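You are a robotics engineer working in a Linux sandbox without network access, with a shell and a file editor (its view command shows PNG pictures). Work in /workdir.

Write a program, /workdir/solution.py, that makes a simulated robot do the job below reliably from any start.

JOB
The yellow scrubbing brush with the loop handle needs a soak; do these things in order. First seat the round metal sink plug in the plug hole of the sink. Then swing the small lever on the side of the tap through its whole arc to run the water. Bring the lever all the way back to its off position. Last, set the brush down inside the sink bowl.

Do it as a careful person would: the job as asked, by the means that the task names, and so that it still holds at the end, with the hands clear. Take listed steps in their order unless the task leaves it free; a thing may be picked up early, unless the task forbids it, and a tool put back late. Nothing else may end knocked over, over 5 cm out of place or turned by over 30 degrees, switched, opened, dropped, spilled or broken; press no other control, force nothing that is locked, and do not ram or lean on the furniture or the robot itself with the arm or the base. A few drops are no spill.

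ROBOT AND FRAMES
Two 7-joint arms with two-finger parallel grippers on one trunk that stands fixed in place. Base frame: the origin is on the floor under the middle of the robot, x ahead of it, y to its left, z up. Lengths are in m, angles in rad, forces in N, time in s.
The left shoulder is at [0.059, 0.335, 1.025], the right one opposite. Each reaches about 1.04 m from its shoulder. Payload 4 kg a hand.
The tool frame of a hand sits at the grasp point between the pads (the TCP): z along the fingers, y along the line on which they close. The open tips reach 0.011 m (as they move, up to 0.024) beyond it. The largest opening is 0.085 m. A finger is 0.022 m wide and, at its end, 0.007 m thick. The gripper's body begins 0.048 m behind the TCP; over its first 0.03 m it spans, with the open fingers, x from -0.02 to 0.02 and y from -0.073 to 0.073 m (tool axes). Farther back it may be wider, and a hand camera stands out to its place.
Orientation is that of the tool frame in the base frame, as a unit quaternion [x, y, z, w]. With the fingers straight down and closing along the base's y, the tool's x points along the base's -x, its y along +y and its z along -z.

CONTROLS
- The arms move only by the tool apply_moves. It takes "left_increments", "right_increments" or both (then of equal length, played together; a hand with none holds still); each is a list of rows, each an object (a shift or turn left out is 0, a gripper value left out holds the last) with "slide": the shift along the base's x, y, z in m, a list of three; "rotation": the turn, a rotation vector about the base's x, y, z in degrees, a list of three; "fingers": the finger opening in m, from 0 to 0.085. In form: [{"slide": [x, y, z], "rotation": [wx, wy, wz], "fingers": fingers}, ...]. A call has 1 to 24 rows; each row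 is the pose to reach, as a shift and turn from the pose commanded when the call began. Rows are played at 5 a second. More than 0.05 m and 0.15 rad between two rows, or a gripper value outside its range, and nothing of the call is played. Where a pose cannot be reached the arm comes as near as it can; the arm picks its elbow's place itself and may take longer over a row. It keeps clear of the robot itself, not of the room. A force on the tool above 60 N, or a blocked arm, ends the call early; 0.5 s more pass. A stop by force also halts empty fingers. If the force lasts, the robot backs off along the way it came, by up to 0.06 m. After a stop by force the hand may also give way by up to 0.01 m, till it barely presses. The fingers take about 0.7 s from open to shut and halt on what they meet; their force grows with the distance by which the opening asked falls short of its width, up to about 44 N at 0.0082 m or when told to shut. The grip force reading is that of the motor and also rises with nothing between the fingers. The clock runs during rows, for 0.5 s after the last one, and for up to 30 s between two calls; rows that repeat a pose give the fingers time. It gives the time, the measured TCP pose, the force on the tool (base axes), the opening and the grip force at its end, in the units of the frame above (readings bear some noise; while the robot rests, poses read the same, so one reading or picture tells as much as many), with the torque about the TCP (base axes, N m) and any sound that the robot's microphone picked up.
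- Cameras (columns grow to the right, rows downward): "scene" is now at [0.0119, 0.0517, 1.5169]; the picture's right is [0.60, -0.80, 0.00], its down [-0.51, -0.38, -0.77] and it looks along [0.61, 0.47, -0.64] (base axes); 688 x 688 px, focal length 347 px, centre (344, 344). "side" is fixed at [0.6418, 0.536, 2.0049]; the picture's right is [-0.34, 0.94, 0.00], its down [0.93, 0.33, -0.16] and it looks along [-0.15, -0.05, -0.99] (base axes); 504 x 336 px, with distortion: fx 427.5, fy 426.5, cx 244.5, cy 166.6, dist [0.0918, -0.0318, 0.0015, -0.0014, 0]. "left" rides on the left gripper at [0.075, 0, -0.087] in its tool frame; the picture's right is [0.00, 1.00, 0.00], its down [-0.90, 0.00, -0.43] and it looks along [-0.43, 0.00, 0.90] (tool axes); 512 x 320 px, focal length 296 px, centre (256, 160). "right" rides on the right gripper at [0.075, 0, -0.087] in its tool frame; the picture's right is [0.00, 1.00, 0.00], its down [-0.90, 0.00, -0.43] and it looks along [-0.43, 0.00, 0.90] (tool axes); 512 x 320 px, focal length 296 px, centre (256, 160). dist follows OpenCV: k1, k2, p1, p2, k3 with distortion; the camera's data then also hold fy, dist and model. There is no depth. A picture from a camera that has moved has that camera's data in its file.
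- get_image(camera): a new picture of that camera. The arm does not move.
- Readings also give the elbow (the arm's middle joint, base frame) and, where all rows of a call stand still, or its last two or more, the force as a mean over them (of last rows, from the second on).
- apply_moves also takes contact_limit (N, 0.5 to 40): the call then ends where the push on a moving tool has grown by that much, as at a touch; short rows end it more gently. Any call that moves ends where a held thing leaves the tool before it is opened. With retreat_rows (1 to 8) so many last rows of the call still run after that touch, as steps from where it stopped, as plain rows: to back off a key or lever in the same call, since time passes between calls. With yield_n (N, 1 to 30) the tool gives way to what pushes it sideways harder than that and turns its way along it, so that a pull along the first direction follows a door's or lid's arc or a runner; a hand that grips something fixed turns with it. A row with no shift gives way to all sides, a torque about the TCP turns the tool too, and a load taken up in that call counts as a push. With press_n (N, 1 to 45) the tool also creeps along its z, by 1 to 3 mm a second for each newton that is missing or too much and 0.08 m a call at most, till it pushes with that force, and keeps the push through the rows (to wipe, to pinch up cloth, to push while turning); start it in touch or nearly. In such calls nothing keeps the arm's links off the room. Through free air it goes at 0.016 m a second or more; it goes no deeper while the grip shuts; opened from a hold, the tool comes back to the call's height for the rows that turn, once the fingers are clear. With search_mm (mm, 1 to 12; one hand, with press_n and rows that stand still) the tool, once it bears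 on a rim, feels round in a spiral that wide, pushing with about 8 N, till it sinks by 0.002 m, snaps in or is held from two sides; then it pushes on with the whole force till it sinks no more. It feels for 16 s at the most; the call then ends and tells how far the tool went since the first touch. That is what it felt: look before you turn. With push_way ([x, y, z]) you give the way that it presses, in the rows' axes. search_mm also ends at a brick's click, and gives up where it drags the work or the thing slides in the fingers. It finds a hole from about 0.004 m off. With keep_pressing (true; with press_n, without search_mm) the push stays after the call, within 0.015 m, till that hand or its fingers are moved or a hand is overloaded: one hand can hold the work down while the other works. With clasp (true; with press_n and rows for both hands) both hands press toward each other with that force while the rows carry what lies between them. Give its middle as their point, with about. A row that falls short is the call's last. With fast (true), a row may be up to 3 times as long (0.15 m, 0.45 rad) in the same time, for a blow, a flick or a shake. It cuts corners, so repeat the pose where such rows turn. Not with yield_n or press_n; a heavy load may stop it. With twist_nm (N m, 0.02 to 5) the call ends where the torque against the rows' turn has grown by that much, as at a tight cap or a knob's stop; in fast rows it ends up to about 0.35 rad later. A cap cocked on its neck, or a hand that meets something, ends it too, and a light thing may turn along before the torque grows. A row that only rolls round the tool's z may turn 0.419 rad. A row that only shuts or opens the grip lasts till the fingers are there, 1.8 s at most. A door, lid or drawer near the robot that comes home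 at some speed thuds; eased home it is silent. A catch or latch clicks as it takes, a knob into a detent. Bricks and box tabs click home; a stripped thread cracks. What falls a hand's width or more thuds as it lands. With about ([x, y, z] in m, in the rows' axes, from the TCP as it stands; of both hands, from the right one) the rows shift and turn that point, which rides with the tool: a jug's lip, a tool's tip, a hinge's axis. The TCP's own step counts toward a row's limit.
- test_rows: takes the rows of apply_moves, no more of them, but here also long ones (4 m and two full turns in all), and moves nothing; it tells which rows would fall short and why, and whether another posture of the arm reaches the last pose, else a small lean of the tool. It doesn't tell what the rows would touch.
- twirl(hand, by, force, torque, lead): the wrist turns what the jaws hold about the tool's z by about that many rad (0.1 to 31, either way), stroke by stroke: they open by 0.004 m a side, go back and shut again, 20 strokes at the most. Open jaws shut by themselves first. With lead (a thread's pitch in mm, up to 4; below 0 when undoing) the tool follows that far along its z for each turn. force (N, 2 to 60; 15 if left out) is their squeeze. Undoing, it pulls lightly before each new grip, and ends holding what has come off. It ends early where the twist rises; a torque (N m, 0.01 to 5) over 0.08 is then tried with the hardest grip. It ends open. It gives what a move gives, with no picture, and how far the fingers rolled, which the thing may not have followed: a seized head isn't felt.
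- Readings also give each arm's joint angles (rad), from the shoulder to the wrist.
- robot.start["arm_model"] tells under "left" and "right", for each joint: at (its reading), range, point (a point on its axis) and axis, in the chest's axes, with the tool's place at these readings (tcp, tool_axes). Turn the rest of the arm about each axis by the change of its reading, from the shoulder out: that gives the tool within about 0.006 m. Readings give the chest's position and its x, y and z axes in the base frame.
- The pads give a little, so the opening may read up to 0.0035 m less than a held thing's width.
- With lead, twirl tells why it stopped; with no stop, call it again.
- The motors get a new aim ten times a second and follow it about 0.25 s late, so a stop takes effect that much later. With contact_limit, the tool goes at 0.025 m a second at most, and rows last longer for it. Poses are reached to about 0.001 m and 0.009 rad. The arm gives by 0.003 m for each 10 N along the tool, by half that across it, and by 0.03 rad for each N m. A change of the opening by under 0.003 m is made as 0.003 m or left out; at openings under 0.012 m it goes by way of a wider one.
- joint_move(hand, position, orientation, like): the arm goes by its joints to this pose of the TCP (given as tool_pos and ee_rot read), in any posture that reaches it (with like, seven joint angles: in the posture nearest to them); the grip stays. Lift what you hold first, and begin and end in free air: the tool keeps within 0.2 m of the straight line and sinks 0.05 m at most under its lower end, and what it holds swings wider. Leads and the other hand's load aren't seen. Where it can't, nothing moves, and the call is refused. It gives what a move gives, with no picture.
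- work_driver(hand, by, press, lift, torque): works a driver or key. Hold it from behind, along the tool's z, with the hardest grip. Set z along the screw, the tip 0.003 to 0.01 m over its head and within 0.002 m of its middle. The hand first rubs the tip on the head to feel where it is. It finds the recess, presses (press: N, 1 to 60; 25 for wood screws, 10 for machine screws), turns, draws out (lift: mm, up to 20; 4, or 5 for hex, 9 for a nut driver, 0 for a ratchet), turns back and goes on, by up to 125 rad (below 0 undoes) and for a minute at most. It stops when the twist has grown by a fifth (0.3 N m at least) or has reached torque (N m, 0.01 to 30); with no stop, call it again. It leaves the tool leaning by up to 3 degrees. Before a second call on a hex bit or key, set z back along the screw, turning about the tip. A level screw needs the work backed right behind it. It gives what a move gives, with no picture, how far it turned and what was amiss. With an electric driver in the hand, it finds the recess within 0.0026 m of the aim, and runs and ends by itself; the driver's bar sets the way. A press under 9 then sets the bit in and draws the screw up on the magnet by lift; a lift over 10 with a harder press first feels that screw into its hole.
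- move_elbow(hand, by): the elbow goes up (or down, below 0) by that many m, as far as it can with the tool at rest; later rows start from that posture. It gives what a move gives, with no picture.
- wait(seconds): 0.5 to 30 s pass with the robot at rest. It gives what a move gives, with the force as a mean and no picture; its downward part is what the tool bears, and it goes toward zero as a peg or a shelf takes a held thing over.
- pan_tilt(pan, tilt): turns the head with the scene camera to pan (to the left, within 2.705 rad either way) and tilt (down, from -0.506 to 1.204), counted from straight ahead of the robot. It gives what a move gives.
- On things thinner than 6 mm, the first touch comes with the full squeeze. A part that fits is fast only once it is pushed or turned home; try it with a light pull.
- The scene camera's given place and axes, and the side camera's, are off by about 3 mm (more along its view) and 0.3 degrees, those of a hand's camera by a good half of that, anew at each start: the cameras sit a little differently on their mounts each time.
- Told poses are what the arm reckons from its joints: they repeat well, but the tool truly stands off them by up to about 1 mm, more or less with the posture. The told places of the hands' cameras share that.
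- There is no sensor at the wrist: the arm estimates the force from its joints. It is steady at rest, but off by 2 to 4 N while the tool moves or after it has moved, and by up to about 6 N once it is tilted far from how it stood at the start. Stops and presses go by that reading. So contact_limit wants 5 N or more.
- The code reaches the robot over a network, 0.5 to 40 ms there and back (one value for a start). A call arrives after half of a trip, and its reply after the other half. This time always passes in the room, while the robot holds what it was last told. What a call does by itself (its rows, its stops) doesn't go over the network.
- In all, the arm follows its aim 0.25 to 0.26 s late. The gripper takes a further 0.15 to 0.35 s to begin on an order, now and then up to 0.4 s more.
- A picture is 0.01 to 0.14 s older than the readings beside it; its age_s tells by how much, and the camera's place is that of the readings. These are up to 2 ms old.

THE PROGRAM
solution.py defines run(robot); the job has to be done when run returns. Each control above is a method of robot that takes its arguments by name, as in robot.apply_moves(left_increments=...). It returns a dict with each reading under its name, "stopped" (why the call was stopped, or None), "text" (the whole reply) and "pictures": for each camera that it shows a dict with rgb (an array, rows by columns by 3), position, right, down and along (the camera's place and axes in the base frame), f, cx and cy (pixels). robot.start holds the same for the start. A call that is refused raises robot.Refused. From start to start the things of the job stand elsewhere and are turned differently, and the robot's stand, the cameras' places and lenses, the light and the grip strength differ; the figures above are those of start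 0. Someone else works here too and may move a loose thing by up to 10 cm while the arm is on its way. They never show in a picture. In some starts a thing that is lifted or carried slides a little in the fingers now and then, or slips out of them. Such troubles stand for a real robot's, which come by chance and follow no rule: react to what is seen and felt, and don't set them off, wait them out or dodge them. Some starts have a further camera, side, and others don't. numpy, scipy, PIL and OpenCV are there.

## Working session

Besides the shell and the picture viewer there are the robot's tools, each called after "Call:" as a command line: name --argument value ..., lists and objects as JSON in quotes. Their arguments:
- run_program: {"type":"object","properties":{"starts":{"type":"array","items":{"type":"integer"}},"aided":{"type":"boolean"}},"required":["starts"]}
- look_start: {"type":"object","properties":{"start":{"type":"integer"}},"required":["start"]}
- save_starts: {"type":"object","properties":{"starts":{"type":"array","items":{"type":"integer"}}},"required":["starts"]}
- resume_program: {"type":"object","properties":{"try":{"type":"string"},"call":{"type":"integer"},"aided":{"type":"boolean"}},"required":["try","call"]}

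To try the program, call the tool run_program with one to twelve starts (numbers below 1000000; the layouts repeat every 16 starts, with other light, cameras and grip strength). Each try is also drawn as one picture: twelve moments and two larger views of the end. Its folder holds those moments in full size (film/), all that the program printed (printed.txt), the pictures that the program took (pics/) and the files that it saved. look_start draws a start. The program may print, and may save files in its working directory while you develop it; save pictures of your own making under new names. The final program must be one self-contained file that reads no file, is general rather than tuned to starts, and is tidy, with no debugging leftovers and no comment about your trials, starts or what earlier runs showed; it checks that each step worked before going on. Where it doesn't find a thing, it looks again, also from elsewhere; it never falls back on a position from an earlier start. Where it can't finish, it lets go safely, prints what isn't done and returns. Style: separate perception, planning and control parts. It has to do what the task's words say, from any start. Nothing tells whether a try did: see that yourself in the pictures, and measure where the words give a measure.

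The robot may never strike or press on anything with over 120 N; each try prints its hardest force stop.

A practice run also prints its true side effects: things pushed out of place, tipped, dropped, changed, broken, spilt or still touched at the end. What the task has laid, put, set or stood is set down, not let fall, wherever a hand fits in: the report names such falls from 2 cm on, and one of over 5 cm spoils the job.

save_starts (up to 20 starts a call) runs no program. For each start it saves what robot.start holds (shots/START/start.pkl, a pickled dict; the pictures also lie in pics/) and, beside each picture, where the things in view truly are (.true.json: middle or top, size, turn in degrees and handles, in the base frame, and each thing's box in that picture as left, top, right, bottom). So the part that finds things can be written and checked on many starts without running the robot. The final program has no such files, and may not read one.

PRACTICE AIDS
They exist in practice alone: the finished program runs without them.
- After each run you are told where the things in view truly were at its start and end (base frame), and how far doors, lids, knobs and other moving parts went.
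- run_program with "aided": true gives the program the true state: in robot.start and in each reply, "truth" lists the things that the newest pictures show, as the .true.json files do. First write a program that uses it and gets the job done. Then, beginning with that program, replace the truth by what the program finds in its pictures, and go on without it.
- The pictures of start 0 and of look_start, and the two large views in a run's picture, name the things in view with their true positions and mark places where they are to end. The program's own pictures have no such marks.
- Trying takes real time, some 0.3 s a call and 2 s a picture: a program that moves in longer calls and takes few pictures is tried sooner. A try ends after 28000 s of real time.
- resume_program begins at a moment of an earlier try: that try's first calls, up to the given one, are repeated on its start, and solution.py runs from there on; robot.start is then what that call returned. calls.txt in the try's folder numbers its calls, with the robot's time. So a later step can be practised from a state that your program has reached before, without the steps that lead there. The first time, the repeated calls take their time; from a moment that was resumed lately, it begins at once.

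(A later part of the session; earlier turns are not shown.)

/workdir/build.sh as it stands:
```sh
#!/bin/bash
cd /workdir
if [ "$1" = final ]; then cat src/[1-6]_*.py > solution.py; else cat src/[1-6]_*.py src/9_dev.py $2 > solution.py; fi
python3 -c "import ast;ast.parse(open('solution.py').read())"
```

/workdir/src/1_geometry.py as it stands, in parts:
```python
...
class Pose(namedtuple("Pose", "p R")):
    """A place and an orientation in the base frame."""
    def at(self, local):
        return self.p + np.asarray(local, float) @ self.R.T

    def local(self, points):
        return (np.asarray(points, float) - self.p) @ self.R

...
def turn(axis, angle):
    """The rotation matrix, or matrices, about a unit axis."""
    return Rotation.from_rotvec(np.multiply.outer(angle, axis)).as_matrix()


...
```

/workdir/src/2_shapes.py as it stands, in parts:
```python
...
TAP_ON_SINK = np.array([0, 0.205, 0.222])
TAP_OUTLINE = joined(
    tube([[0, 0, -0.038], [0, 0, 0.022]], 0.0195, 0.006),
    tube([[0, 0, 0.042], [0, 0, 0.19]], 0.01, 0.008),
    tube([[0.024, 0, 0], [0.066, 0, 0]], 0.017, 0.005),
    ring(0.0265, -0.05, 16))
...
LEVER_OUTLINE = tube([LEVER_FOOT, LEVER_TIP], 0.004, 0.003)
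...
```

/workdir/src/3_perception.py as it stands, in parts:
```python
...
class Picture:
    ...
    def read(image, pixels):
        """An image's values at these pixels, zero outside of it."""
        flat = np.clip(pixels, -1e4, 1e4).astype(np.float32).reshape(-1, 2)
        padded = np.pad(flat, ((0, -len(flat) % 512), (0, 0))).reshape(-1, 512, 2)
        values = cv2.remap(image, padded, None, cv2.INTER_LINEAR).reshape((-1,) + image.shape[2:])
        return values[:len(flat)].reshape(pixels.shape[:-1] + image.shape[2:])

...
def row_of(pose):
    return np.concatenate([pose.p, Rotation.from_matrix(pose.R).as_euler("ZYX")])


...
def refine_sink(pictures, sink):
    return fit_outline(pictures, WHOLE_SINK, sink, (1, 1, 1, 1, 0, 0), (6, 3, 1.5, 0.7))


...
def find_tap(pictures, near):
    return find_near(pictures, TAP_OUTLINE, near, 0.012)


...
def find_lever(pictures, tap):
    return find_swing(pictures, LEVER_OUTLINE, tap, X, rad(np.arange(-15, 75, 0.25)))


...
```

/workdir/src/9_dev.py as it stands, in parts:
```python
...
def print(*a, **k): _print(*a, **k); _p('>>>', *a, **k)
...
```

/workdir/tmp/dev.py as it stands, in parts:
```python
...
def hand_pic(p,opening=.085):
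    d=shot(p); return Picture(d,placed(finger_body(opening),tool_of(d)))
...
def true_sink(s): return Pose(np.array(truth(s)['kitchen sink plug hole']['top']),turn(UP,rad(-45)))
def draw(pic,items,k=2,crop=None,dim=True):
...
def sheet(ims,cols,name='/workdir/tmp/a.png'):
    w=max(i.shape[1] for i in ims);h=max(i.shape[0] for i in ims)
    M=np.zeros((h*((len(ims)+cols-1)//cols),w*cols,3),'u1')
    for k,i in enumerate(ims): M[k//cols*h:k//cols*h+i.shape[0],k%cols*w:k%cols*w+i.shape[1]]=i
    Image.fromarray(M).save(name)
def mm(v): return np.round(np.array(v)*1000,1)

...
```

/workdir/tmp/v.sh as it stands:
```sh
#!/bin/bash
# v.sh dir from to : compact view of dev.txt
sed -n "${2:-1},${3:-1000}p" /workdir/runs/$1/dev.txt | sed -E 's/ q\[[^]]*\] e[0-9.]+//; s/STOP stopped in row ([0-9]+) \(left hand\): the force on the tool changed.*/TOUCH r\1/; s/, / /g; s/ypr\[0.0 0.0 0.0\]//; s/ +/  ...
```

Call:
run_program --starts '[112,113,114,115,116,117,118,119]'

```text
start 112: the program ran to its end; ended at 130 s after 78 calls; force stops 0; side effects: none; picture: runs/014_start112/film.png
truly, at the start (base frame, m): plug middle [0.561, 0.433, 0.923], turned -93.0 degrees; kitchen sink plug hole top [0.398, 0.766, 0.74], turned -45.0 degrees; tap lever middle [0.585, 0.869, 0.982], turned to -0.0 degrees (shut 0.0, open 40.0); scrubbing brush middle [0.68, 0.12, 0.952], turned -15.0 degrees; sink bowl inside top [0.377, 0.745, 0.74], turned -45.0 degrees; sponge middle [0.669, 0.298, 0.926]; tap spout middle [0.51, 0.84, 1.182], turned to 20.0 degrees (shut 0.0, open 60.0)
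truly, at the end (base frame, m): plug middle [0.397, 0.766, 0.754], turned -59.0 degrees; kitchen sink plug hole top [0.398, 0.766, 0.74], turned -45.0 degrees; tap lever middle [0.585, 0.869, 0.982], turned to 0.0 degrees (shut 0.0, open 40.0); scrubbing brush middle [0.382, 0.644, 0.782], turned 150.0 degrees; sink bowl inside top [0.377, 0.745, 0.74], turned -45.0 degrees; pump valve middle [0.364, -0.673, 0.99], turned to -0.0 degrees (shut 0.0, open 90.0); tap spout middle [0.51, 0.84, 1.182], turned to 20.0 degrees (shut 0.0, open 60.0)
truly, parts that move: tap lever turns from 0 (shut) to 40 (open) degrees: -0 at the start, -0 to 40 on the way, 0 at the end; tap spout turns from 0 (shut) to 60 (open) degrees: 20 at the start, 20 to 20 on the way, 20 at the end; top drawer slides from 0 (shut) to 475 (open) mm: 0 at the start, 0 to 0 on the way, 0 at the end; right kitchen window bolt slides from 0 (shut) to 26 (open) mm: -0 at the start, -0 to -0 on the way, -0 at the end; left kitchen window bolt slides from 0 (shut) to 26 (open) mm: -0 at the start, -0 to -0 on the way, -0 at the end; second drawer slides from 0 (shut) to 475 (open) mm: 0 at the start, 0 to 0 on the way, 0 at the end; right sink cupboard door turns from 0 (shut) to 94 (open) degrees: 0 at the start, 0 to 0 on the way, 0 at the end; pump valve turns from 0 (shut) to 90 (open) degrees: -0 at the start, -0 to -0 on the way, -0 at the end
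The plug is pressed in 0.3 mm off centre and holds under a light pull.
The lever stands at 38 degrees.
The lever stands at 0 degrees.
The brush rests in the bowl.
The job is done.

start 113: the program ran to its end; ended at 158 s after 88 calls; force stops 0; side effects: none; picture: runs/014_start113/film.png
truly, at the start (base frame, m): plug middle [0.444, 0.277, 0.923], turned 31.0 degrees; kitchen sink plug hole top [0.398, 0.766, 0.74], turned -45.0 degrees; tap lever middle [0.585, 0.869, 0.982], turned to -0.0 degrees (shut 0.0, open 40.0); scrubbing brush middle [0.589, 0.181, 0.952], turned -70.0 degrees; sink bowl inside top [0.377, 0.745, 0.74], turned -45.0 degrees; sponge middle [0.683, 0.262, 0.926]
truly, at the end (base frame, m): plug middle [0.399, 0.766, 0.753], turned 85.0 degrees; kitchen sink plug hole top [0.398, 0.766, 0.74], turned -45.0 degrees; tap lever middle [0.585, 0.869, 0.982], turned to 0.0 degrees (shut 0.0, open 40.0); scrubbing brush middle [0.383, 0.645, 0.782], turned -30.0 degrees; sink bowl inside top [0.377, 0.745, 0.74], turned -45.0 degrees; pump valve middle [0.364, -0.673, 0.99], turned to -0.0 degrees (shut 0.0, open 90.0); tap spout middle [0.51, 0.84, 1.182], turned to 20.0 degrees (shut 0.0, open 60.0)
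truly, parts that move: tap lever turns from 0 (shut) to 40 (open) degrees: -0 at the start, -0 to 38.9 on the way, 0 at the end; tap spout turns from 0 (shut) to 60 (open) degrees: 20 at the start, 20 to 20 on the way, 20 at the end; top drawer slides from 0 (shut) to 475 (open) mm: 0 at the start, 0 to 0 on the way, 0 at the end; right kitchen window bolt slides from 0 (shut) to 26 (open) mm: -0 at the start, -0 to -0 on the way, -0 at the end; left kitchen window bolt slides from 0 (shut) to 26 (open) mm: -0 at the start, -0 to -0 on the way, -0 at the end; second drawer slides from 0 (shut) to 475 (open) mm: 0 at the start, 0 to 0 on the way, 0 at the end; pump valve turns from 0 (shut) to 90 (open) degrees: -0 at the start, -0 to -0 on the way, -0 at the end
Trying the plug again; over the bowl, the hand cannot reach the plug.
The plug is pressed in 1.7 mm off centre and holds under a light pull.
The lever stands at 37 degrees.
The lever stands at 0 degrees.
The brush rests in the bowl.
The job is done.

start 114: the program ran to its end; ended at 142 s after 86 calls; force stops 0; side effects: none; picture: runs/014_start114/film.png
truly, at the start (base frame, m): plug middle [0.467, 0.382, 0.923], turned -5.0 degrees; kitchen sink plug hole top [0.398, 0.766, 0.74], turned -45.0 degrees; tap lever middle [0.585, 0.869, 0.982], turned to -0.0 degrees (shut 0.0, open 40.0); scrubbing brush middle [0.54, 0.227, 0.952], turned -104.0 degrees; sink bowl inside top [0.377, 0.745, 0.74], turned -45.0 degrees; sponge middle [0.694, 0.324, 0.926]
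truly, at the end (base frame, m): plug middle [0.397, 0.766, 0.754], turned 35.0 degrees; kitchen sink plug hole top [0.398, 0.766, 0.74], turned -45.0 degrees; tap lever middle [0.585, 0.869, 0.982], turned to 0.0 degrees (shut 0.0, open 40.0); scrubbing brush middle [0.384, 0.641, 0.782], turned -30.0 degrees; sink bowl inside top [0.377, 0.745, 0.74], turned -45.0 degrees; pump valve middle [0.364, -0.673, 0.99], turned to -0.0 degrees (shut 0.0, open 90.0); tap spout middle [0.51, 0.84, 1.182], turned to 20.0 degrees (shut 0.0, open 60.0)
truly, parts that move: tap lever turns from 0 (shut) to 40 (open) degrees: -0 at the start, -0 to 40 on the way, 0 at the end; tap spout turns from 0 (shut) to 60 (open) degrees: 20 at the start, 20 to 20 on the way, 20 at the end; right kitchen window bolt slides from 0 (shut) to 26 (open) mm: -0 at the start, -0 to -0 on the way, -0 at the end; left kitchen window bolt slides from 0 (shut) to 26 (open) mm: -0 at the start, -0 to -0 on the way, -0 at the end; top drawer slides from 0 (shut) to 475 (open) mm: 0 at the start, 0 to 0 on the way, 0 at the end; right sink cupboard door turns from 0 (shut) to 94 (open) degrees: 0 at the start, 0 to 0 on the way, 0 at the end; pump valve turns from 0 (shut) to 90 (open) degrees: -0 at the start, -0 to -0 on the way, -0 at the end
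The plug is pressed in 0.8 mm off centre and holds under a light pull.
The lever stands at 38 degrees.
The lever stands at 0 degrees.
The brush rests in the bowl.
The job is done.

start 115: the program ran to its end; ended at 132 s after 78 calls; force stops 0; side effects: none; picture: runs/014_start115/film.png
truly, at the start (base frame, m): plug middle [0.501, 0.477, 0.923], turned -120.0 degrees; kitchen sink plug hole top [0.363, 0.801, 0.74], turned -45.0 degrees; tap lever middle [0.55, 0.904, 0.982], turned to -0.0 degrees (shut 0.0, open 40.0); scrubbing brush middle [0.54, 0.242, 0.952], turned -21.0 degrees; sink bowl inside top [0.342, 0.78, 0.74], turned -45.0 degrees; sponge middle [0.653, 0.354, 0.926]
truly, at the end (base frame, m): plug middle [0.364, 0.802, 0.753], turned -85.0 degrees; kitchen sink plug hole top [0.363, 0.801, 0.74], turned -45.0 degrees; tap lever middle [0.55, 0.904, 0.982], turned to 0.0 degrees (shut 0.0, open 40.0); scrubbing brush middle [0.54, 0.242, 0.952], turned -21.0 degrees; sink bowl inside top [0.342, 0.78, 0.74], turned -45.0 degrees; pump valve middle [0.329, -0.637, 0.99], turned to -0.0 degrees (shut 0.0, open 90.0)
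truly, parts that move: tap lever turns from 0 (shut) to 40 (open) degrees: -0 at the start, -0 to 40 on the way, 0 at the end; tap spout turns from 0 (shut) to 60 (open) degrees: 20 at the start, 20 to 20 on the way, 20 at the end; top drawer slides from 0 (shut) to 475 (open) mm: 0 at the start, 0 to 0 on the way, 0 at the end; right kitchen window bolt slides from 0 (shut) to 26 (open) mm: -0 at the start, -0 to -0 on the way, -0 at the end; left kitchen window bolt slides from 0 (shut) to 26 (open) mm: -0 at the start, -0 to -0 on the way, -0 at the end; pump valve turns from 0 (shut) to 90 (open) degrees: -0 at the start, -0 to -0 on the way, -0 at the end
The plug is pressed in 1.8 mm off centre and holds under a light pull.
The lever stands at 0 degrees.
Not done: run the water and shut it off, set the brush in the bowl (the lever did not reach the end of its arc).

start 116: the program ran to its end; ended at 121 s after 75 calls; force stops 0; side effects: none; picture: runs/014_start116/film.png
truly, at the start (base frame, m): plug middle [0.601, 0.385, 0.923], turned -14.0 degrees; kitchen sink plug hole top [0.398, 0.766, 0.74], turned -45.0 degrees; tap lever middle [0.585, 0.869, 0.982], turned to -0.0 degrees (shut 0.0, open 40.0); scrubbing brush middle [0.464, 0.294, 0.952], turned -66.0 degrees; sink bowl inside top [0.377, 0.745, 0.74], turned -45.0 degrees; sponge middle [0.681, 0.31, 0.926]
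truly, at the end (base frame, m): plug middle [0.398, 0.768, 0.754], turned 22.0 degrees; kitchen sink plug hole top [0.398, 0.766, 0.74], turned -45.0 degrees; tap lever middle [0.585, 0.869, 0.982], turned to 0.0 degrees (shut 0.0, open 40.0); scrubbing brush middle [0.386, 0.643, 0.782], turned -30.0 degrees; sink bowl inside top [0.377, 0.745, 0.74], turned -45.0 degrees; pump valve middle [0.364, -0.673, 0.99], turned to -0.0 degrees (shut 0.0, open 90.0); tap spout middle [0.51, 0.84, 1.182], turned to 20.0 degrees (shut 0.0, open 60.0)
truly, parts that move: tap lever turns from 0 (shut) to 40 (open) degrees: -0 at the start, -0 to 40 on the way, 0 at the end; tap spout turns from 0 (shut) to 60 (open) degrees: 20 at the start, 20 to 20 on the way, 20 at the end; top drawer slides from 0 (shut) to 475 (open) mm: 0 at the start, 0 to 0 on the way, 0 at the end; second drawer slides from 0 (shut) to 475 (open) mm: 0 at the start, 0 to 0 on the way, 0 at the end; right kitchen window bolt slides from 0 (shut) to 26 (open) mm: -0 at the start, -0 to -0 on the way, -0 at the end; left kitchen window bolt slides from 0 (shut) to 26 (open) mm: -0 at the start, -0 to -0 on the way, -0 at the end; pump valve turns from 0 (shut) to 90 (open) degrees: -0 at the start, -0 to -0 on the way, -0 at the end
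The plug is pressed in 1.8 mm off centre and holds under a light pull.
The lever stands at 41 degrees.
The lever stands at 2 degrees.
The brush rests in the bowl.
The job is done.

start 117: the program ran to its end; ended at 126 s after 75 calls; force stops 0; side effects: none; picture: runs/014_start117/film.png
truly, at the start (base frame, m): plug middle [0.602, 0.448, 0.923], turned -87.0 degrees; kitchen sink plug hole top [0.398, 0.766, 0.74], turned -45.0 degrees; tap lever middle [0.585, 0.869, 0.982], turned to -0.0 degrees (shut 0.0, open 40.0); scrubbing brush middle [0.45, 0.283, 0.952], turned 117.0 degrees; sink bowl inside top [0.377, 0.745, 0.74], turned -45.0 degrees; sponge middle [0.689, 0.319, 0.926]
truly, at the end (base frame, m): plug middle [0.397, 0.766, 0.754], turned -56.0 degrees; kitchen sink plug hole top [0.398, 0.766, 0.74], turned -45.0 degrees; tap lever middle [0.585, 0.869, 0.982], turned to 0.0 degrees (shut 0.0, open 40.0); scrubbing brush middle [0.384, 0.644, 0.782], turned 150.0 degrees; sink bowl inside top [0.377, 0.745, 0.74], turned -45.0 degrees; pump valve middle [0.364, -0.673, 0.99], turned to -0.0 degrees (shut 0.0, open 90.0); tap spout middle [0.51, 0.84, 1.182], turned to 20.0 degrees (shut 0.0, open 60.0)
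truly, parts that move: tap lever turns from 0 (shut) to 40 (open) degrees: -0 at the start, -0 to 40 on the way, 0 at the end; tap spout turns from 0 (shut) to 60 (open) degrees: 20 at the start, 20 to 20 on the way, 20 at the end; top drawer slides from 0 (shut) to 475 (open) mm: 0 at the start, 0 to 0 on the way, 0 at the end; right kitchen window bolt slides from 0 (shut) to 26 (open) mm: -0 at the start, -0 to -0 on the way, -0 at the end; left kitchen window bolt slides from 0 (shut) to 26 (open) mm: -0 at the start, -0 to -0 on the way, -0 at the end; right sink cupboard door turns from 0 (shut) to 94 (open) degrees: 0 at the start, 0 to 0 on the way, 0 at the end; pump valve turns from 0 (shut) to 90 (open) degrees: -0 at the start, -0 to -0 on the way, -0 at the end
The plug is pressed in 0.4 mm off centre and holds under a light pull.
The lever stands at 38 degrees.
The lever stands at 0 degrees.
The brush rests in the bowl.
The job is done.

start 118: the program ran to its end; ended at 136 s after 79 calls; force stops 0; side effects: none; picture: runs/014_start118/film.png
truly, at the start (base frame, m): plug middle [0.489, 0.41, 0.923], turned 124.0 degrees; kitchen sink plug hole top [0.398, 0.766, 0.74], turned -45.0 degrees; tap lever middle [0.585, 0.869, 0.982], turned to -0.0 degrees (shut 0.0, open 40.0); scrubbing brush middle [0.608, 0.148, 0.952], turned -42.0 degrees; sink bowl inside top [0.377, 0.745, 0.74], turned -45.0 degrees; tap spout middle [0.51, 0.84, 1.182], turned to 20.0 degrees (shut 0.0, open 60.0); sponge middle [0.635, 0.264, 0.926]
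truly, at the end (base frame, m): plug middle [0.398, 0.765, 0.754], turned 158.0 degrees; kitchen sink plug hole top [0.398, 0.766, 0.74], turned -45.0 degrees; tap lever middle [0.585, 0.869, 0.982], turned to 0.0 degrees (shut 0.0, open 40.0); scrubbing brush middle [0.326, 0.85, 0.782], turned 45.0 degrees; sink bowl inside top [0.377, 0.745, 0.74], turned -45.0 degrees; pump valve middle [0.364, -0.673, 0.99], turned to -0.0 degrees (shut 0.0, open 90.0); tap spout middle [0.51, 0.84, 1.182], turned to 20.0 degrees (shut 0.0, open 60.0)
truly, parts that move: tap lever turns from 0 (shut) to 40 (open) degrees: -0 at the start, -0 to 40 on the way, 0 at the end; tap spout turns from 0 (shut) to 60 (open) degrees: 20 at the start, 20 to 20 on the way, 20 at the end; right kitchen window bolt slides from 0 (shut) to 26 (open) mm: -0 at the start, -0 to -0 on the way, -0 at the end; left kitchen window bolt slides from 0 (shut) to 26 (open) mm: -0 at the start, -0 to -0 on the way, -0 at the end; top drawer slides from 0 (shut) to 475 (open) mm: 0 at the start, 0 to 0 on the way, 0 at the end; second drawer slides from 0 (shut) to 475 (open) mm: 0 at the start, 0 to 0 on the way, 0 at the end; pump valve turns from 0 (shut) to 90 (open) degrees: -0 at the start, -0 to -0 on the way, -0 at the end
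The plug is pressed in 1.1 mm off centre and holds under a light pull.
The lever stands at 38 degrees.
The lever stands at 0 degrees.
The brush rests in the bowl.
The job is done.

start 119: the program ran to its end; ended at 138 s after 80 calls; force stops 0; side effects: none; picture: runs/014_start119/film.png
truly, at the start (base frame, m): plug middle [0.515, 0.375, 0.923], turned 21.0 degrees; kitchen sink plug hole top [0.398, 0.766, 0.74], turned -45.0 degrees; tap lever middle [0.585, 0.869, 0.982], turned to -0.0 degrees (shut 0.0, open 40.0); scrubbing brush middle [0.618, 0.161, 0.952], turned 139.0 degrees; sink bowl inside top [0.377, 0.745, 0.74], turned -45.0 degrees; sponge middle [0.63, 0.315, 0.926]
truly, at the end (base frame, m): plug middle [0.396, 0.766, 0.755], turned 61.0 degrees; kitchen sink plug hole top [0.398, 0.766, 0.74], turned -45.0 degrees; tap lever middle [0.585, 0.869, 0.982], turned to 0.0 degrees (shut 0.0, open 40.0); scrubbing brush middle [0.322, 0.85, 0.782], turned -135.0 degrees; sink bowl inside top [0.377, 0.745, 0.74], turned -45.0 degrees; pump valve middle [0.364, -0.673, 0.99], turned to -0.0 degrees (shut 0.0, open 90.0); tap spout middle [0.51, 0.84, 1.182], turned to 20.0 degrees (shut 0.0, open 60.0)
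truly, parts that move: tap lever turns from 0 (shut) to 40 (open) degrees: -0 at the start, -0 to 40 on the way, 0 at the end; tap spout turns from 0 (shut) to 60 (open) degrees: 20 at the start, 20 to 20 on the way, 20 at the end; top drawer slides from 0 (shut) to 475 (open) mm: 0 at the start, 0 to 0 on the way, 0 at the end; right kitchen window bolt slides from 0 (shut) to 26 (open) mm: -0 at the start, -0 to -0 on the way, -0 at the end; left kitchen window bolt slides from 0 (shut) to 26 (open) mm: -0 at the start, -0 to -0 on the way, -0 at the end; second drawer slides from 0 (shut) to 475 (open) mm: 0 at the start, 0 to 0 on the way, 0 at the end; pump valve turns from 0 (shut) to 90 (open) degrees: -0 at the start, -0 to -0 on the way, -0 at the end
The plug is pressed in 2.1 mm off centre and holds under a light pull.
The lever stands at 38 degrees.
The lever stands at 2 degrees.
The brush rests in the bowl.
The job is done.
```

```bash
cd /workdir; ls runs/014_start115 runs/014_start115/pics | head -80; cat runs/014_start115/calls.txt | cut -c1-200 | sed -n 30,80p
```

```text
runs/014_start115:
calls.txt
film
film.png
pics
printed.txt
solution.py

runs/014_start115/pics:
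000_left.json
000_left.png
000_right.json
000_right.png
000_scene.json
000_scene.png
000_side.json
000_side.png
004_scene.json
004_scene.png
006_left.json
006_left.png
009_left.json
009_left.png
011_left.json
011_left.png
014_left.json
014_left.png
017_left.json
017_left.png
023_left.json
023_left.png
025_left.json
025_left.png
040_left.json
040_left.png
043_left.json
043_left.png
045_left.json
045_left.png
059_left.json
059_left.png
071_left.json
071_left.png
082_left.json
082_left.png
096_left.json
096_left.png
30 46.5 s apply_moves
31 47.6 s apply_moves
32 47.7 s get_image
33 52.8 s apply_moves
34 52.8 s get_image
35 54.2 s apply_moves
36 54.2 s get_image
37 55.6 s apply_moves
38 58.8 s apply_moves
39 59.9 s apply_moves
40 65.2 s apply_moves
41 69.5 s apply_moves
42 70.5 s apply_moves
43 71.6 s apply_moves
44 73.0 s apply_moves
45 73.8 s apply_moves
46 74.6 s apply_moves
47 74.6 s get_image
48 75.4 s apply_moves
49 78.5 s apply_moves
50 79.8 s apply_moves
51 84.1 s apply_moves
52 86.1 s apply_moves
53 87.3 s apply_moves
54 88.7 s apply_moves
55 89.5 s apply_moves
56 89.5 s get_image
57 90.3 s apply_moves
58 93.4 s apply_moves
59 94.5 s apply_moves
60 98.6 s apply_moves
61 100.1 s apply_moves
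62 101.5 s apply_moves
63 103.0 s apply_moves
64 103.7 s apply_moves
65 103.7 s get_image
66 104.5 s apply_moves
67 107.7 s apply_moves
68 108.8 s apply_moves
69 114.1 s apply_moves
70 118.3 s apply_moves
71 119.3 s apply_moves
72 120.6 s apply_moves
73 122.0 s apply_moves
74 122.7 s apply_moves
75 123.4 s apply_moves
76 123.5 s get_image
77 128.0 s apply_moves
78 132.2 s apply_moves
```

```bash
cd /workdir && ls runs/014_start113/pics | grep png | tr '\n' ' '; cat runs/014_start113/calls.txt | cut -c1-160 | sed -n 1,75p
```

```text
000_left.png 000_right.png 000_scene.png 000_side.png 004_scene.png 006_left.png 009_left.png 013_left.png 015_scene.png 017_left.png 023_left.png 027_left.png 029_left.png 033_left.png 038_left.png 040_left.png 054_left.png 057_left.png 059_left.png 073_left.png 087_left.png 089_left.png 092_left.png 095_left.png 107_left.png 1 4.5 s apply_moves
2 7.0 s apply_moves
3 7.0 s get_image
4 11.0 s apply_moves
5 11.0 s get_image
6 13.3 s apply_moves
7 13.3 s get_image
8 16.8 s apply_moves
9 18.9 s apply_moves
10 18.9 s get_image
11 21.4 s apply_moves
12 21.4 s get_image
13 26.0 s apply_moves
14 26.0 s get_image
15 31.4 s apply_moves
16 35.7 s apply_moves
17 40.0 s apply_moves
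18 40.0 s get_image
19 44.7 s apply_moves
20 48.8 s apply_moves
21 48.8 s get_image
22 50.3 s apply_moves
23 50.3 s get_image
24 51.2 s apply_moves
25 53.9 s apply_moves
26 54.0 s get_image
27 55.9 s apply_moves
28 57.2 s apply_moves
29 62.5 s apply_moves
30 62.5 s get_image
31 64.0 s apply_moves
32 64.0 s get_image
33 65.0 s apply_moves
34 65.8 s apply_moves
35 68.6 s apply_moves
36 70.8 s apply_moves
37 72.7 s apply_moves
38 73.6 s apply_moves
39 75.3 s apply_moves
40 76.2 s apply_moves
41 77.2 s apply_moves
42 78.5 s apply_moves
43 79.6 s apply_moves
44 79.6 s get_image
45 84.4 s apply_moves
46 84.4 s get_image
47 86.5 s apply_moves
48 86.5 s get_image
49 88.7 s apply_moves
50 91.8 s apply_moves
51 93.1 s apply_moves
52 98.4 s apply_moves
53 101.8 s apply_moves
54 102.8 s apply_moves
55 103.9 s apply_moves
56 105.2 s apply_moves
57 105.9 s apply_moves
58 106.6 s apply_moves
59 106.6 s get_image
60 107.4 s apply_moves
61 110.5 s apply_moves
62 111.6 s apply_moves
63 116.9 s apply_moves
64 120.7 s apply_moves
65 121.6 s apply_moves
66 122.9 s apply_moves
67 124.2 s apply_moves
68 124.9 s apply_moves
69 125.8 s apply_moves
70 125.8 s get_image
71 129.4 s apply_moves
72 129.4 s get_image
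73 131.7 s apply_moves
74 131.7 s get_image
75 133.6 s apply_moves
```

```bash
cd /workdir && cat > tmp/t19.py <<'EOF'
exec(open('/workdir/tmp/dev.py').read())
ims=[]
for s,taps,checks in ((115,(43,45),(59,71,82,96)),(113,(57,59),(73,87))):
    d=f'runs/014_start{s}/pics/'
    sink=true_sink(s); true=Pose(sink.at(TAP_ON_SINK),sink.R)
    P=[hand_pic(d+f'{n:03d}_left.png') for n in taps]
    S=[hand_pic(d+f'{n:03d}_left.png') for n in (6,9)]
    sk,m=refine_sink(S,sink); print(s,'sink err',mm(sink.local(sk.p)),round(m,2),np.degrees(row_of(sk)[3]))
    tap,m=find_tap(P,Pose(sk.at(TAP_ON_SINK),sk.R)); print('tap err',mm(true.local(tap.p)),round(m,2))
    a,m=find_lever(P,tap); print(' lever',np.degrees(a),m)
    for n in taps[1:]+checks:
        pic=hand_pic(d+f'{n:03d}_left.png',.045 if n in checks else .085)
        a,m=find_lever([pic],tap); print(n,round(np.degrees(a),1),round(m,2))
        ims.append(draw(pic,[(TAP_OUTLINE,tap,(0,255,0)),(LEVER_OUTLINE,Pose(tap.p,tap.R@turn(X,a)),(255,0,0))],k=1.2,crop=(60,0,460,320)))
sheet(ims,3)
EOF
python3 tmp/t19.py
```

```text
115 sink err [-3.7 -1.9 -1. ] 0.88 -44.72832399892269
tap err [-1.1  1.2 -1. ] 0.59
 lever 0.25 0.75796985874131
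45 0.2 0.71
59 35.2 0.41
71 37.0 0.42
82 37.0 0.41
96 0.5 0.76
113 sink err [ 1.4 -1.5 -1.8] 0.84 -44.682821996204325
tap err [ 0.2  0.7 -1.8] 0.6
 lever 0.0 0.7688913383939262
59 0.0 0.72
73 37.2 0.47
87 -0.5 0.77
```

View /workdir/tmp/a.png

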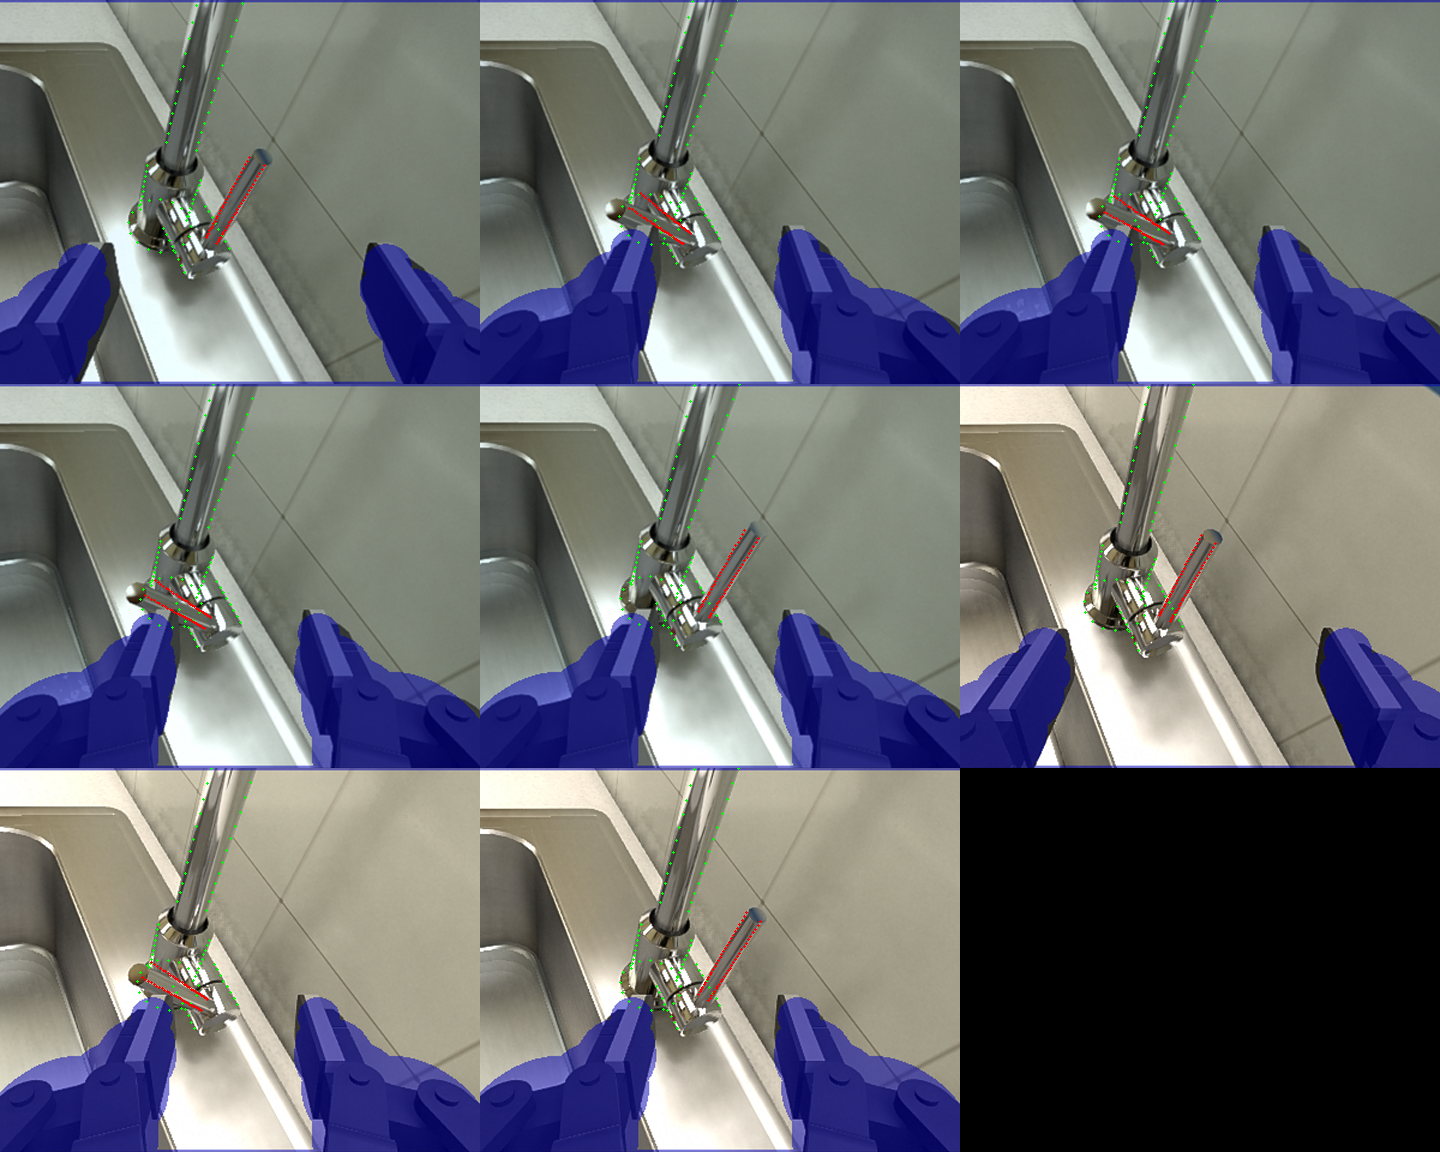

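```bash
cd /workdir && ./build.sh && echo built
```

```text
built
```

Call:
run_program --starts '[113,115]' --aided true

```text
start 113: the program ran to its end; ended at 185 s after 100 calls; force stops 0; side effects: none; picture: runs/015_start113/film.png
truly, at the start (base frame, m): plug middle [0.444, 0.277, 0.923], turned 31.0 degrees; kitchen sink plug hole top [0.398, 0.766, 0.74], turned -45.0 degrees; tap lever middle [0.585, 0.869, 0.982], turned to -0.0 degrees (shut 0.0, open 40.0); scrubbing brush middle [0.589, 0.181, 0.952], turned -70.0 degrees; sink bowl inside top [0.377, 0.745, 0.74], turned -45.0 degrees; sponge middle [0.683, 0.262, 0.926]
truly, at the end (base frame, m): plug middle [0.398, 0.766, 0.754], turned 78.0 degrees; kitchen sink plug hole top [0.398, 0.766, 0.74], turned -45.0 degrees; tap lever middle [0.585, 0.869, 0.982], turned to 0.0 degrees (shut 0.0, open 40.0); scrubbing brush middle [0.384, 0.645, 0.782], turned -30.0 degrees; sink bowl inside top [0.377, 0.745, 0.74], turned -45.0 degrees; pump valve middle [0.364, -0.673, 0.99], turned to -0.0 degrees (shut 0.0, open 90.0); tap spout middle [0.51, 0.84, 1.182], turned to 20.0 degrees (shut 0.0, open 60.0)
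truly, parts that move: tap lever turns from 0 (shut) to 40 (open) degrees: -0 at the start, -0 to 40 on the way, 0 at the end; tap spout turns from 0 (shut) to 60 (open) degrees: 20 at the start, 20 to 20 on the way, 20 at the end; top drawer slides from 0 (shut) to 475 (open) mm: 0 at the start, 0 to 0 on the way, 0 at the end; right kitchen window bolt slides from 0 (shut) to 26 (open) mm: -0 at the start, -0 to -0 on the way, -0 at the end; left kitchen window bolt slides from 0 (shut) to 26 (open) mm: -0 at the start, -0 to -0 on the way, -0 at the end; second drawer slides from 0 (shut) to 475 (open) mm: 0 at the start, 0 to 0 on the way, 0 at the end; right sink cupboard door turns from 0 (shut) to 94 (open) degrees: 0 at the start, 0 to 0 on the way, 0 at the end; pump valve turns from 0 (shut) to 90 (open) degrees: -0 at the start, -0 to -0 on the way, -0 at the end
The plug is pressed in 1.5 mm off centre and holds under a light pull.
The lever stands at 38 degrees.
The lever stands at 0 degrees.
The brush rests in the bowl.
The job is done.

start 115: the program ran to its end; ended at 132 s after 78 calls; force stops 0; side effects: none; picture: runs/015_start115/film.png
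truly, at the start (base frame, m): plug middle [0.501, 0.477, 0.923], turned -120.0 degrees; kitchen sink plug hole top [0.363, 0.801, 0.74], turned -45.0 degrees; tap lever middle [0.55, 0.904, 0.982], turned to -0.0 degrees (shut 0.0, open 40.0); scrubbing brush middle [0.54, 0.242, 0.952], turned -21.0 degrees; sink bowl inside top [0.342, 0.78, 0.74], turned -45.0 degrees; sponge middle [0.653, 0.354, 0.926]
truly, at the end (base frame, m): plug middle [0.363, 0.803, 0.753], turned -85.0 degrees; kitchen sink plug hole top [0.363, 0.801, 0.74], turned -45.0 degrees; tap lever middle [0.55, 0.904, 0.982], turned to 0.0 degrees (shut 0.0, open 40.0); scrubbing brush middle [0.54, 0.242, 0.952], turned -21.0 degrees; sink bowl inside top [0.342, 0.78, 0.74], turned -45.0 degrees; pump valve middle [0.329, -0.637, 0.99], turned to -0.0 degrees (shut 0.0, open 90.0)
truly, parts that move: tap lever turns from 0 (shut) to 40 (open) degrees: -0 at the start, -0 to 40 on the way, 0 at the end; tap spout turns from 0 (shut) to 60 (open) degrees: 20 at the start, 20 to 20 on the way, 20 at the end; top drawer slides from 0 (shut) to 475 (open) mm: 0 at the start, 0 to 0 on the way, 0 at the end; right kitchen window bolt slides from 0 (shut) to 26 (open) mm: -0 at the start, -0 to -0 on the way, -0 at the end; left kitchen window bolt slides from 0 (shut) to 26 (open) mm: -0 at the start, -0 to -0 on the way, -0 at the end; pump valve turns from 0 (shut) to 90 (open) degrees: -0 at the start, -0 to -0 on the way, -0 at the end
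The plug is pressed in 1.1 mm off centre and holds under a light pull.
The lever stands at 0 degrees.
Not done: run the water and shut it off, set the brush in the bowl (the lever did not reach the end of its arc).
```

```bash
cd /workdir && n=$(grep -n "holds under" runs/015_start115/dev.txt | cut -d: -f1); tmp/v.sh 015_start115 $n 200 190 | sed 's/<bring_lever<run_water//; s/<throw_lever//'
```

```text
>>> The plug is pressed in 1.1 mm off centre and holds under a light pull.
 [33] t53.8 go<measure_tap<run_water [0.4969 0.6883 1.1065] F[-0.8 -1.0 -0.1] op0.0848 
 [34] pic 10 left measure_tap<run_water
 [35] t55.9 go<measure_tap<run_water [0.5586 0.8301 1.0746] F[0.8 -1.1 0.7] op0.0848 
 [36] pic 11 left measure_tap<run_water
 = find_tap [0.508 0.9478 0.9611] ypr[-44.7 0.0 0.0] m=0.59 (0.1s)
 = find_lever 0.5 m=0.77 true -0.0 (0.0s)
 [37] t58.1 throw_lever<bring_lever [0.5597 0.8489 1.0669] F[-0.6 -1.4 0.0] op0.0447 
 [38] t61.1 feel [0.5525 0.9038 1.0419] F[1.0 -2.5 1.2] op0.0447 
 [39] t62.2 release [0.5525 0.9038 1.0419] F[1.1 -2.4 1.1] op0.0255 
 [40] t67.5 throw_lever [0.5281 0.8723 1.0335] F[6.4 1.9 3.6] op0.0273 
 [41] t69.8 throw_lever [0.5221 0.8662 1.0296] F[2.1 -0.9 1.3] op0.026 TOUCH r9
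 [42] t70.8 throw_lever [0.5256 0.8696 1.0317] F[0.9 -0.3 -1.1] op0.0255 
 [43] t71.9 release [0.5255 0.8696 1.0318] F[1.0 -0.2 -1.1] op0.0447 
 [44] t73.2 throw_lever<bring_lever [0.5334 0.8067 1.0611] F[1.6 0.6 -0.5] op0.0447 
 [45] t74.0 throw_lever<bring_lever [0.5316 0.81 1.0581] F[-0.6 -0.4 2.7] op0.0447 
 [46] t74.7 bring_lever<run_water [0.5526 0.8211 1.0734] F[-0.8 0.7 0.5] op0.0447 
 [47] pic 12 left bring_lever<run_water
 = find_lever 30.2 m=0.49 true 28.1 (0.0s)
 [48] t75.5 throw_lever<bring_lever [0.5315 0.8194 1.0552] F[-1.3 -0.3 0.9] op0.0447 
 [49] t78.5 feel [0.5241 0.874 1.0301] F[1.8 0.0 2.7] op0.0447 
 [50] t79.8 release [0.5241 0.874 1.0301] F[0.0 -0.1 -0.8] op0.0255 
 [51] t84.8 throw_lever [0.5132 0.8613 1.0208] F[12.2 12.7 16.0] op0.0291 
 [52] t86.9 throw_lever [0.5163 0.866 1.0224] F[-1.2 0.0 -0.9] op0.0343 
 [53] t88.0 release [0.5163 0.8659 1.0224] F[-1.2 0.1 -1.0] op0.0452 
 [54] t89.3 throw_lever<bring_lever [0.5242 0.8026 1.0514] F[-0.8 0.8 1.0] op0.0452 
 [55] t90.1 bring_lever<run_water [0.5524 0.8209 1.0733] F[2.1 -0.3 1.6] op0.0452 
 [56] pic 13 left bring_lever<run_water
 = find_lever 37.5 m=0.42 true 40.0 (0.0s)
 [57] t91.0 throw_lever<bring_lever [0.5254 0.8139 1.0493] F[0.1 -0.1 0.2] op0.0452 
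 [58] t94.0 feel [0.5189 0.8685 1.025] F[-1.2 -1.5 0.8] op0.0452 
 [59] t95.1 release [0.5178 0.8688 1.0242] F[-1.7 0.1 1.1] op0.0265 
 [60] t98.9 throw_lever [0.5134 0.8627 1.0194] F[13.2 15.6 14.5] op0.0296 
 [61] t101.0 throw_lever [0.5164 0.8663 1.0224] F[-0.4 -1.1 0.1] op0.0304 
 [62] t102.1 release [0.5165 0.8663 1.0224] F[-0.5 1.2 2.0] op0.0447 
 [63] t103.4 throw_lever<bring_lever [0.5238 0.8034 1.0504] F[-0.7 0.5 0.5] op0.0447 
 [64] t104.2 bring_lever<run_water [0.552 0.8205 1.0729] F[-0.7 -0.2 -0.8] op0.0447 
 [65] pic 14 left bring_lever<run_water
 = find_lever 36.8 m=0.45 true 40.0 (0.0s)
 [66] t105.0 throw_lever<bring_lever [0.5263 0.8134 1.0501] F[-0.3 2.0 0.4] op0.0447 
 [67] t108.0 feel [0.5192 0.8689 1.0252] F[0.3 -2.6 2.2] op0.0447 
 [68] t109.1 release [0.5174 0.8692 1.025] F[-1.4 -1.2 0.1] op0.026 
 [69] t114.2 throw_lever [0.5391 0.8957 1.041] F[-8.7 -5.0 2.0] op0.0276 
 [70] t118.3 throw_lever [0.5532 0.9149 1.042] F[-1.2 -2.5 -1.0] op0.026 TOUCH r17
 [71] t119.2 throw_lever [0.5509 0.9105 1.0427] F[0.1 -0.9 0.3] op0.0255 
 [72] t120.5 release [0.5504 0.9109 1.0427] F[0.4 -0.2 -0.3] op0.0447 
 [73] t121.9 throw_lever<bring_lever [0.5586 0.8474 1.0711] F[1.6 2.0 1.5] op0.0447 
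 [74] t122.6 throw_lever<bring_lever [0.5624 0.8418 1.0702] F[-0.7 1.4 0.7] op0.0447 
 [75] t123.5 bring_lever<run_water [0.5523 0.8211 1.0737] F[0.5 1.3 0.1] op0.0447 
 [76] pic 15 left bring_lever<run_water
 = find_lever 0.0 m=0.77 true 0.0 (0.0s)
>>> The lever stands at 0 degrees.
>>> Not done: run the water and shut it off set the brush in the bowl (the lever did not reach the end of its arc).
 [77] t128.0 go<step_aside<let_go [0.2542 0.6705 1.2245] F[1.6 -0.7 0.4] op0.0848 
 [78] t132.0 go<step_aside<let_go [0.0739 0.6654 1.2246] F[1.3 -1.2 1.9] op0.0848 
```

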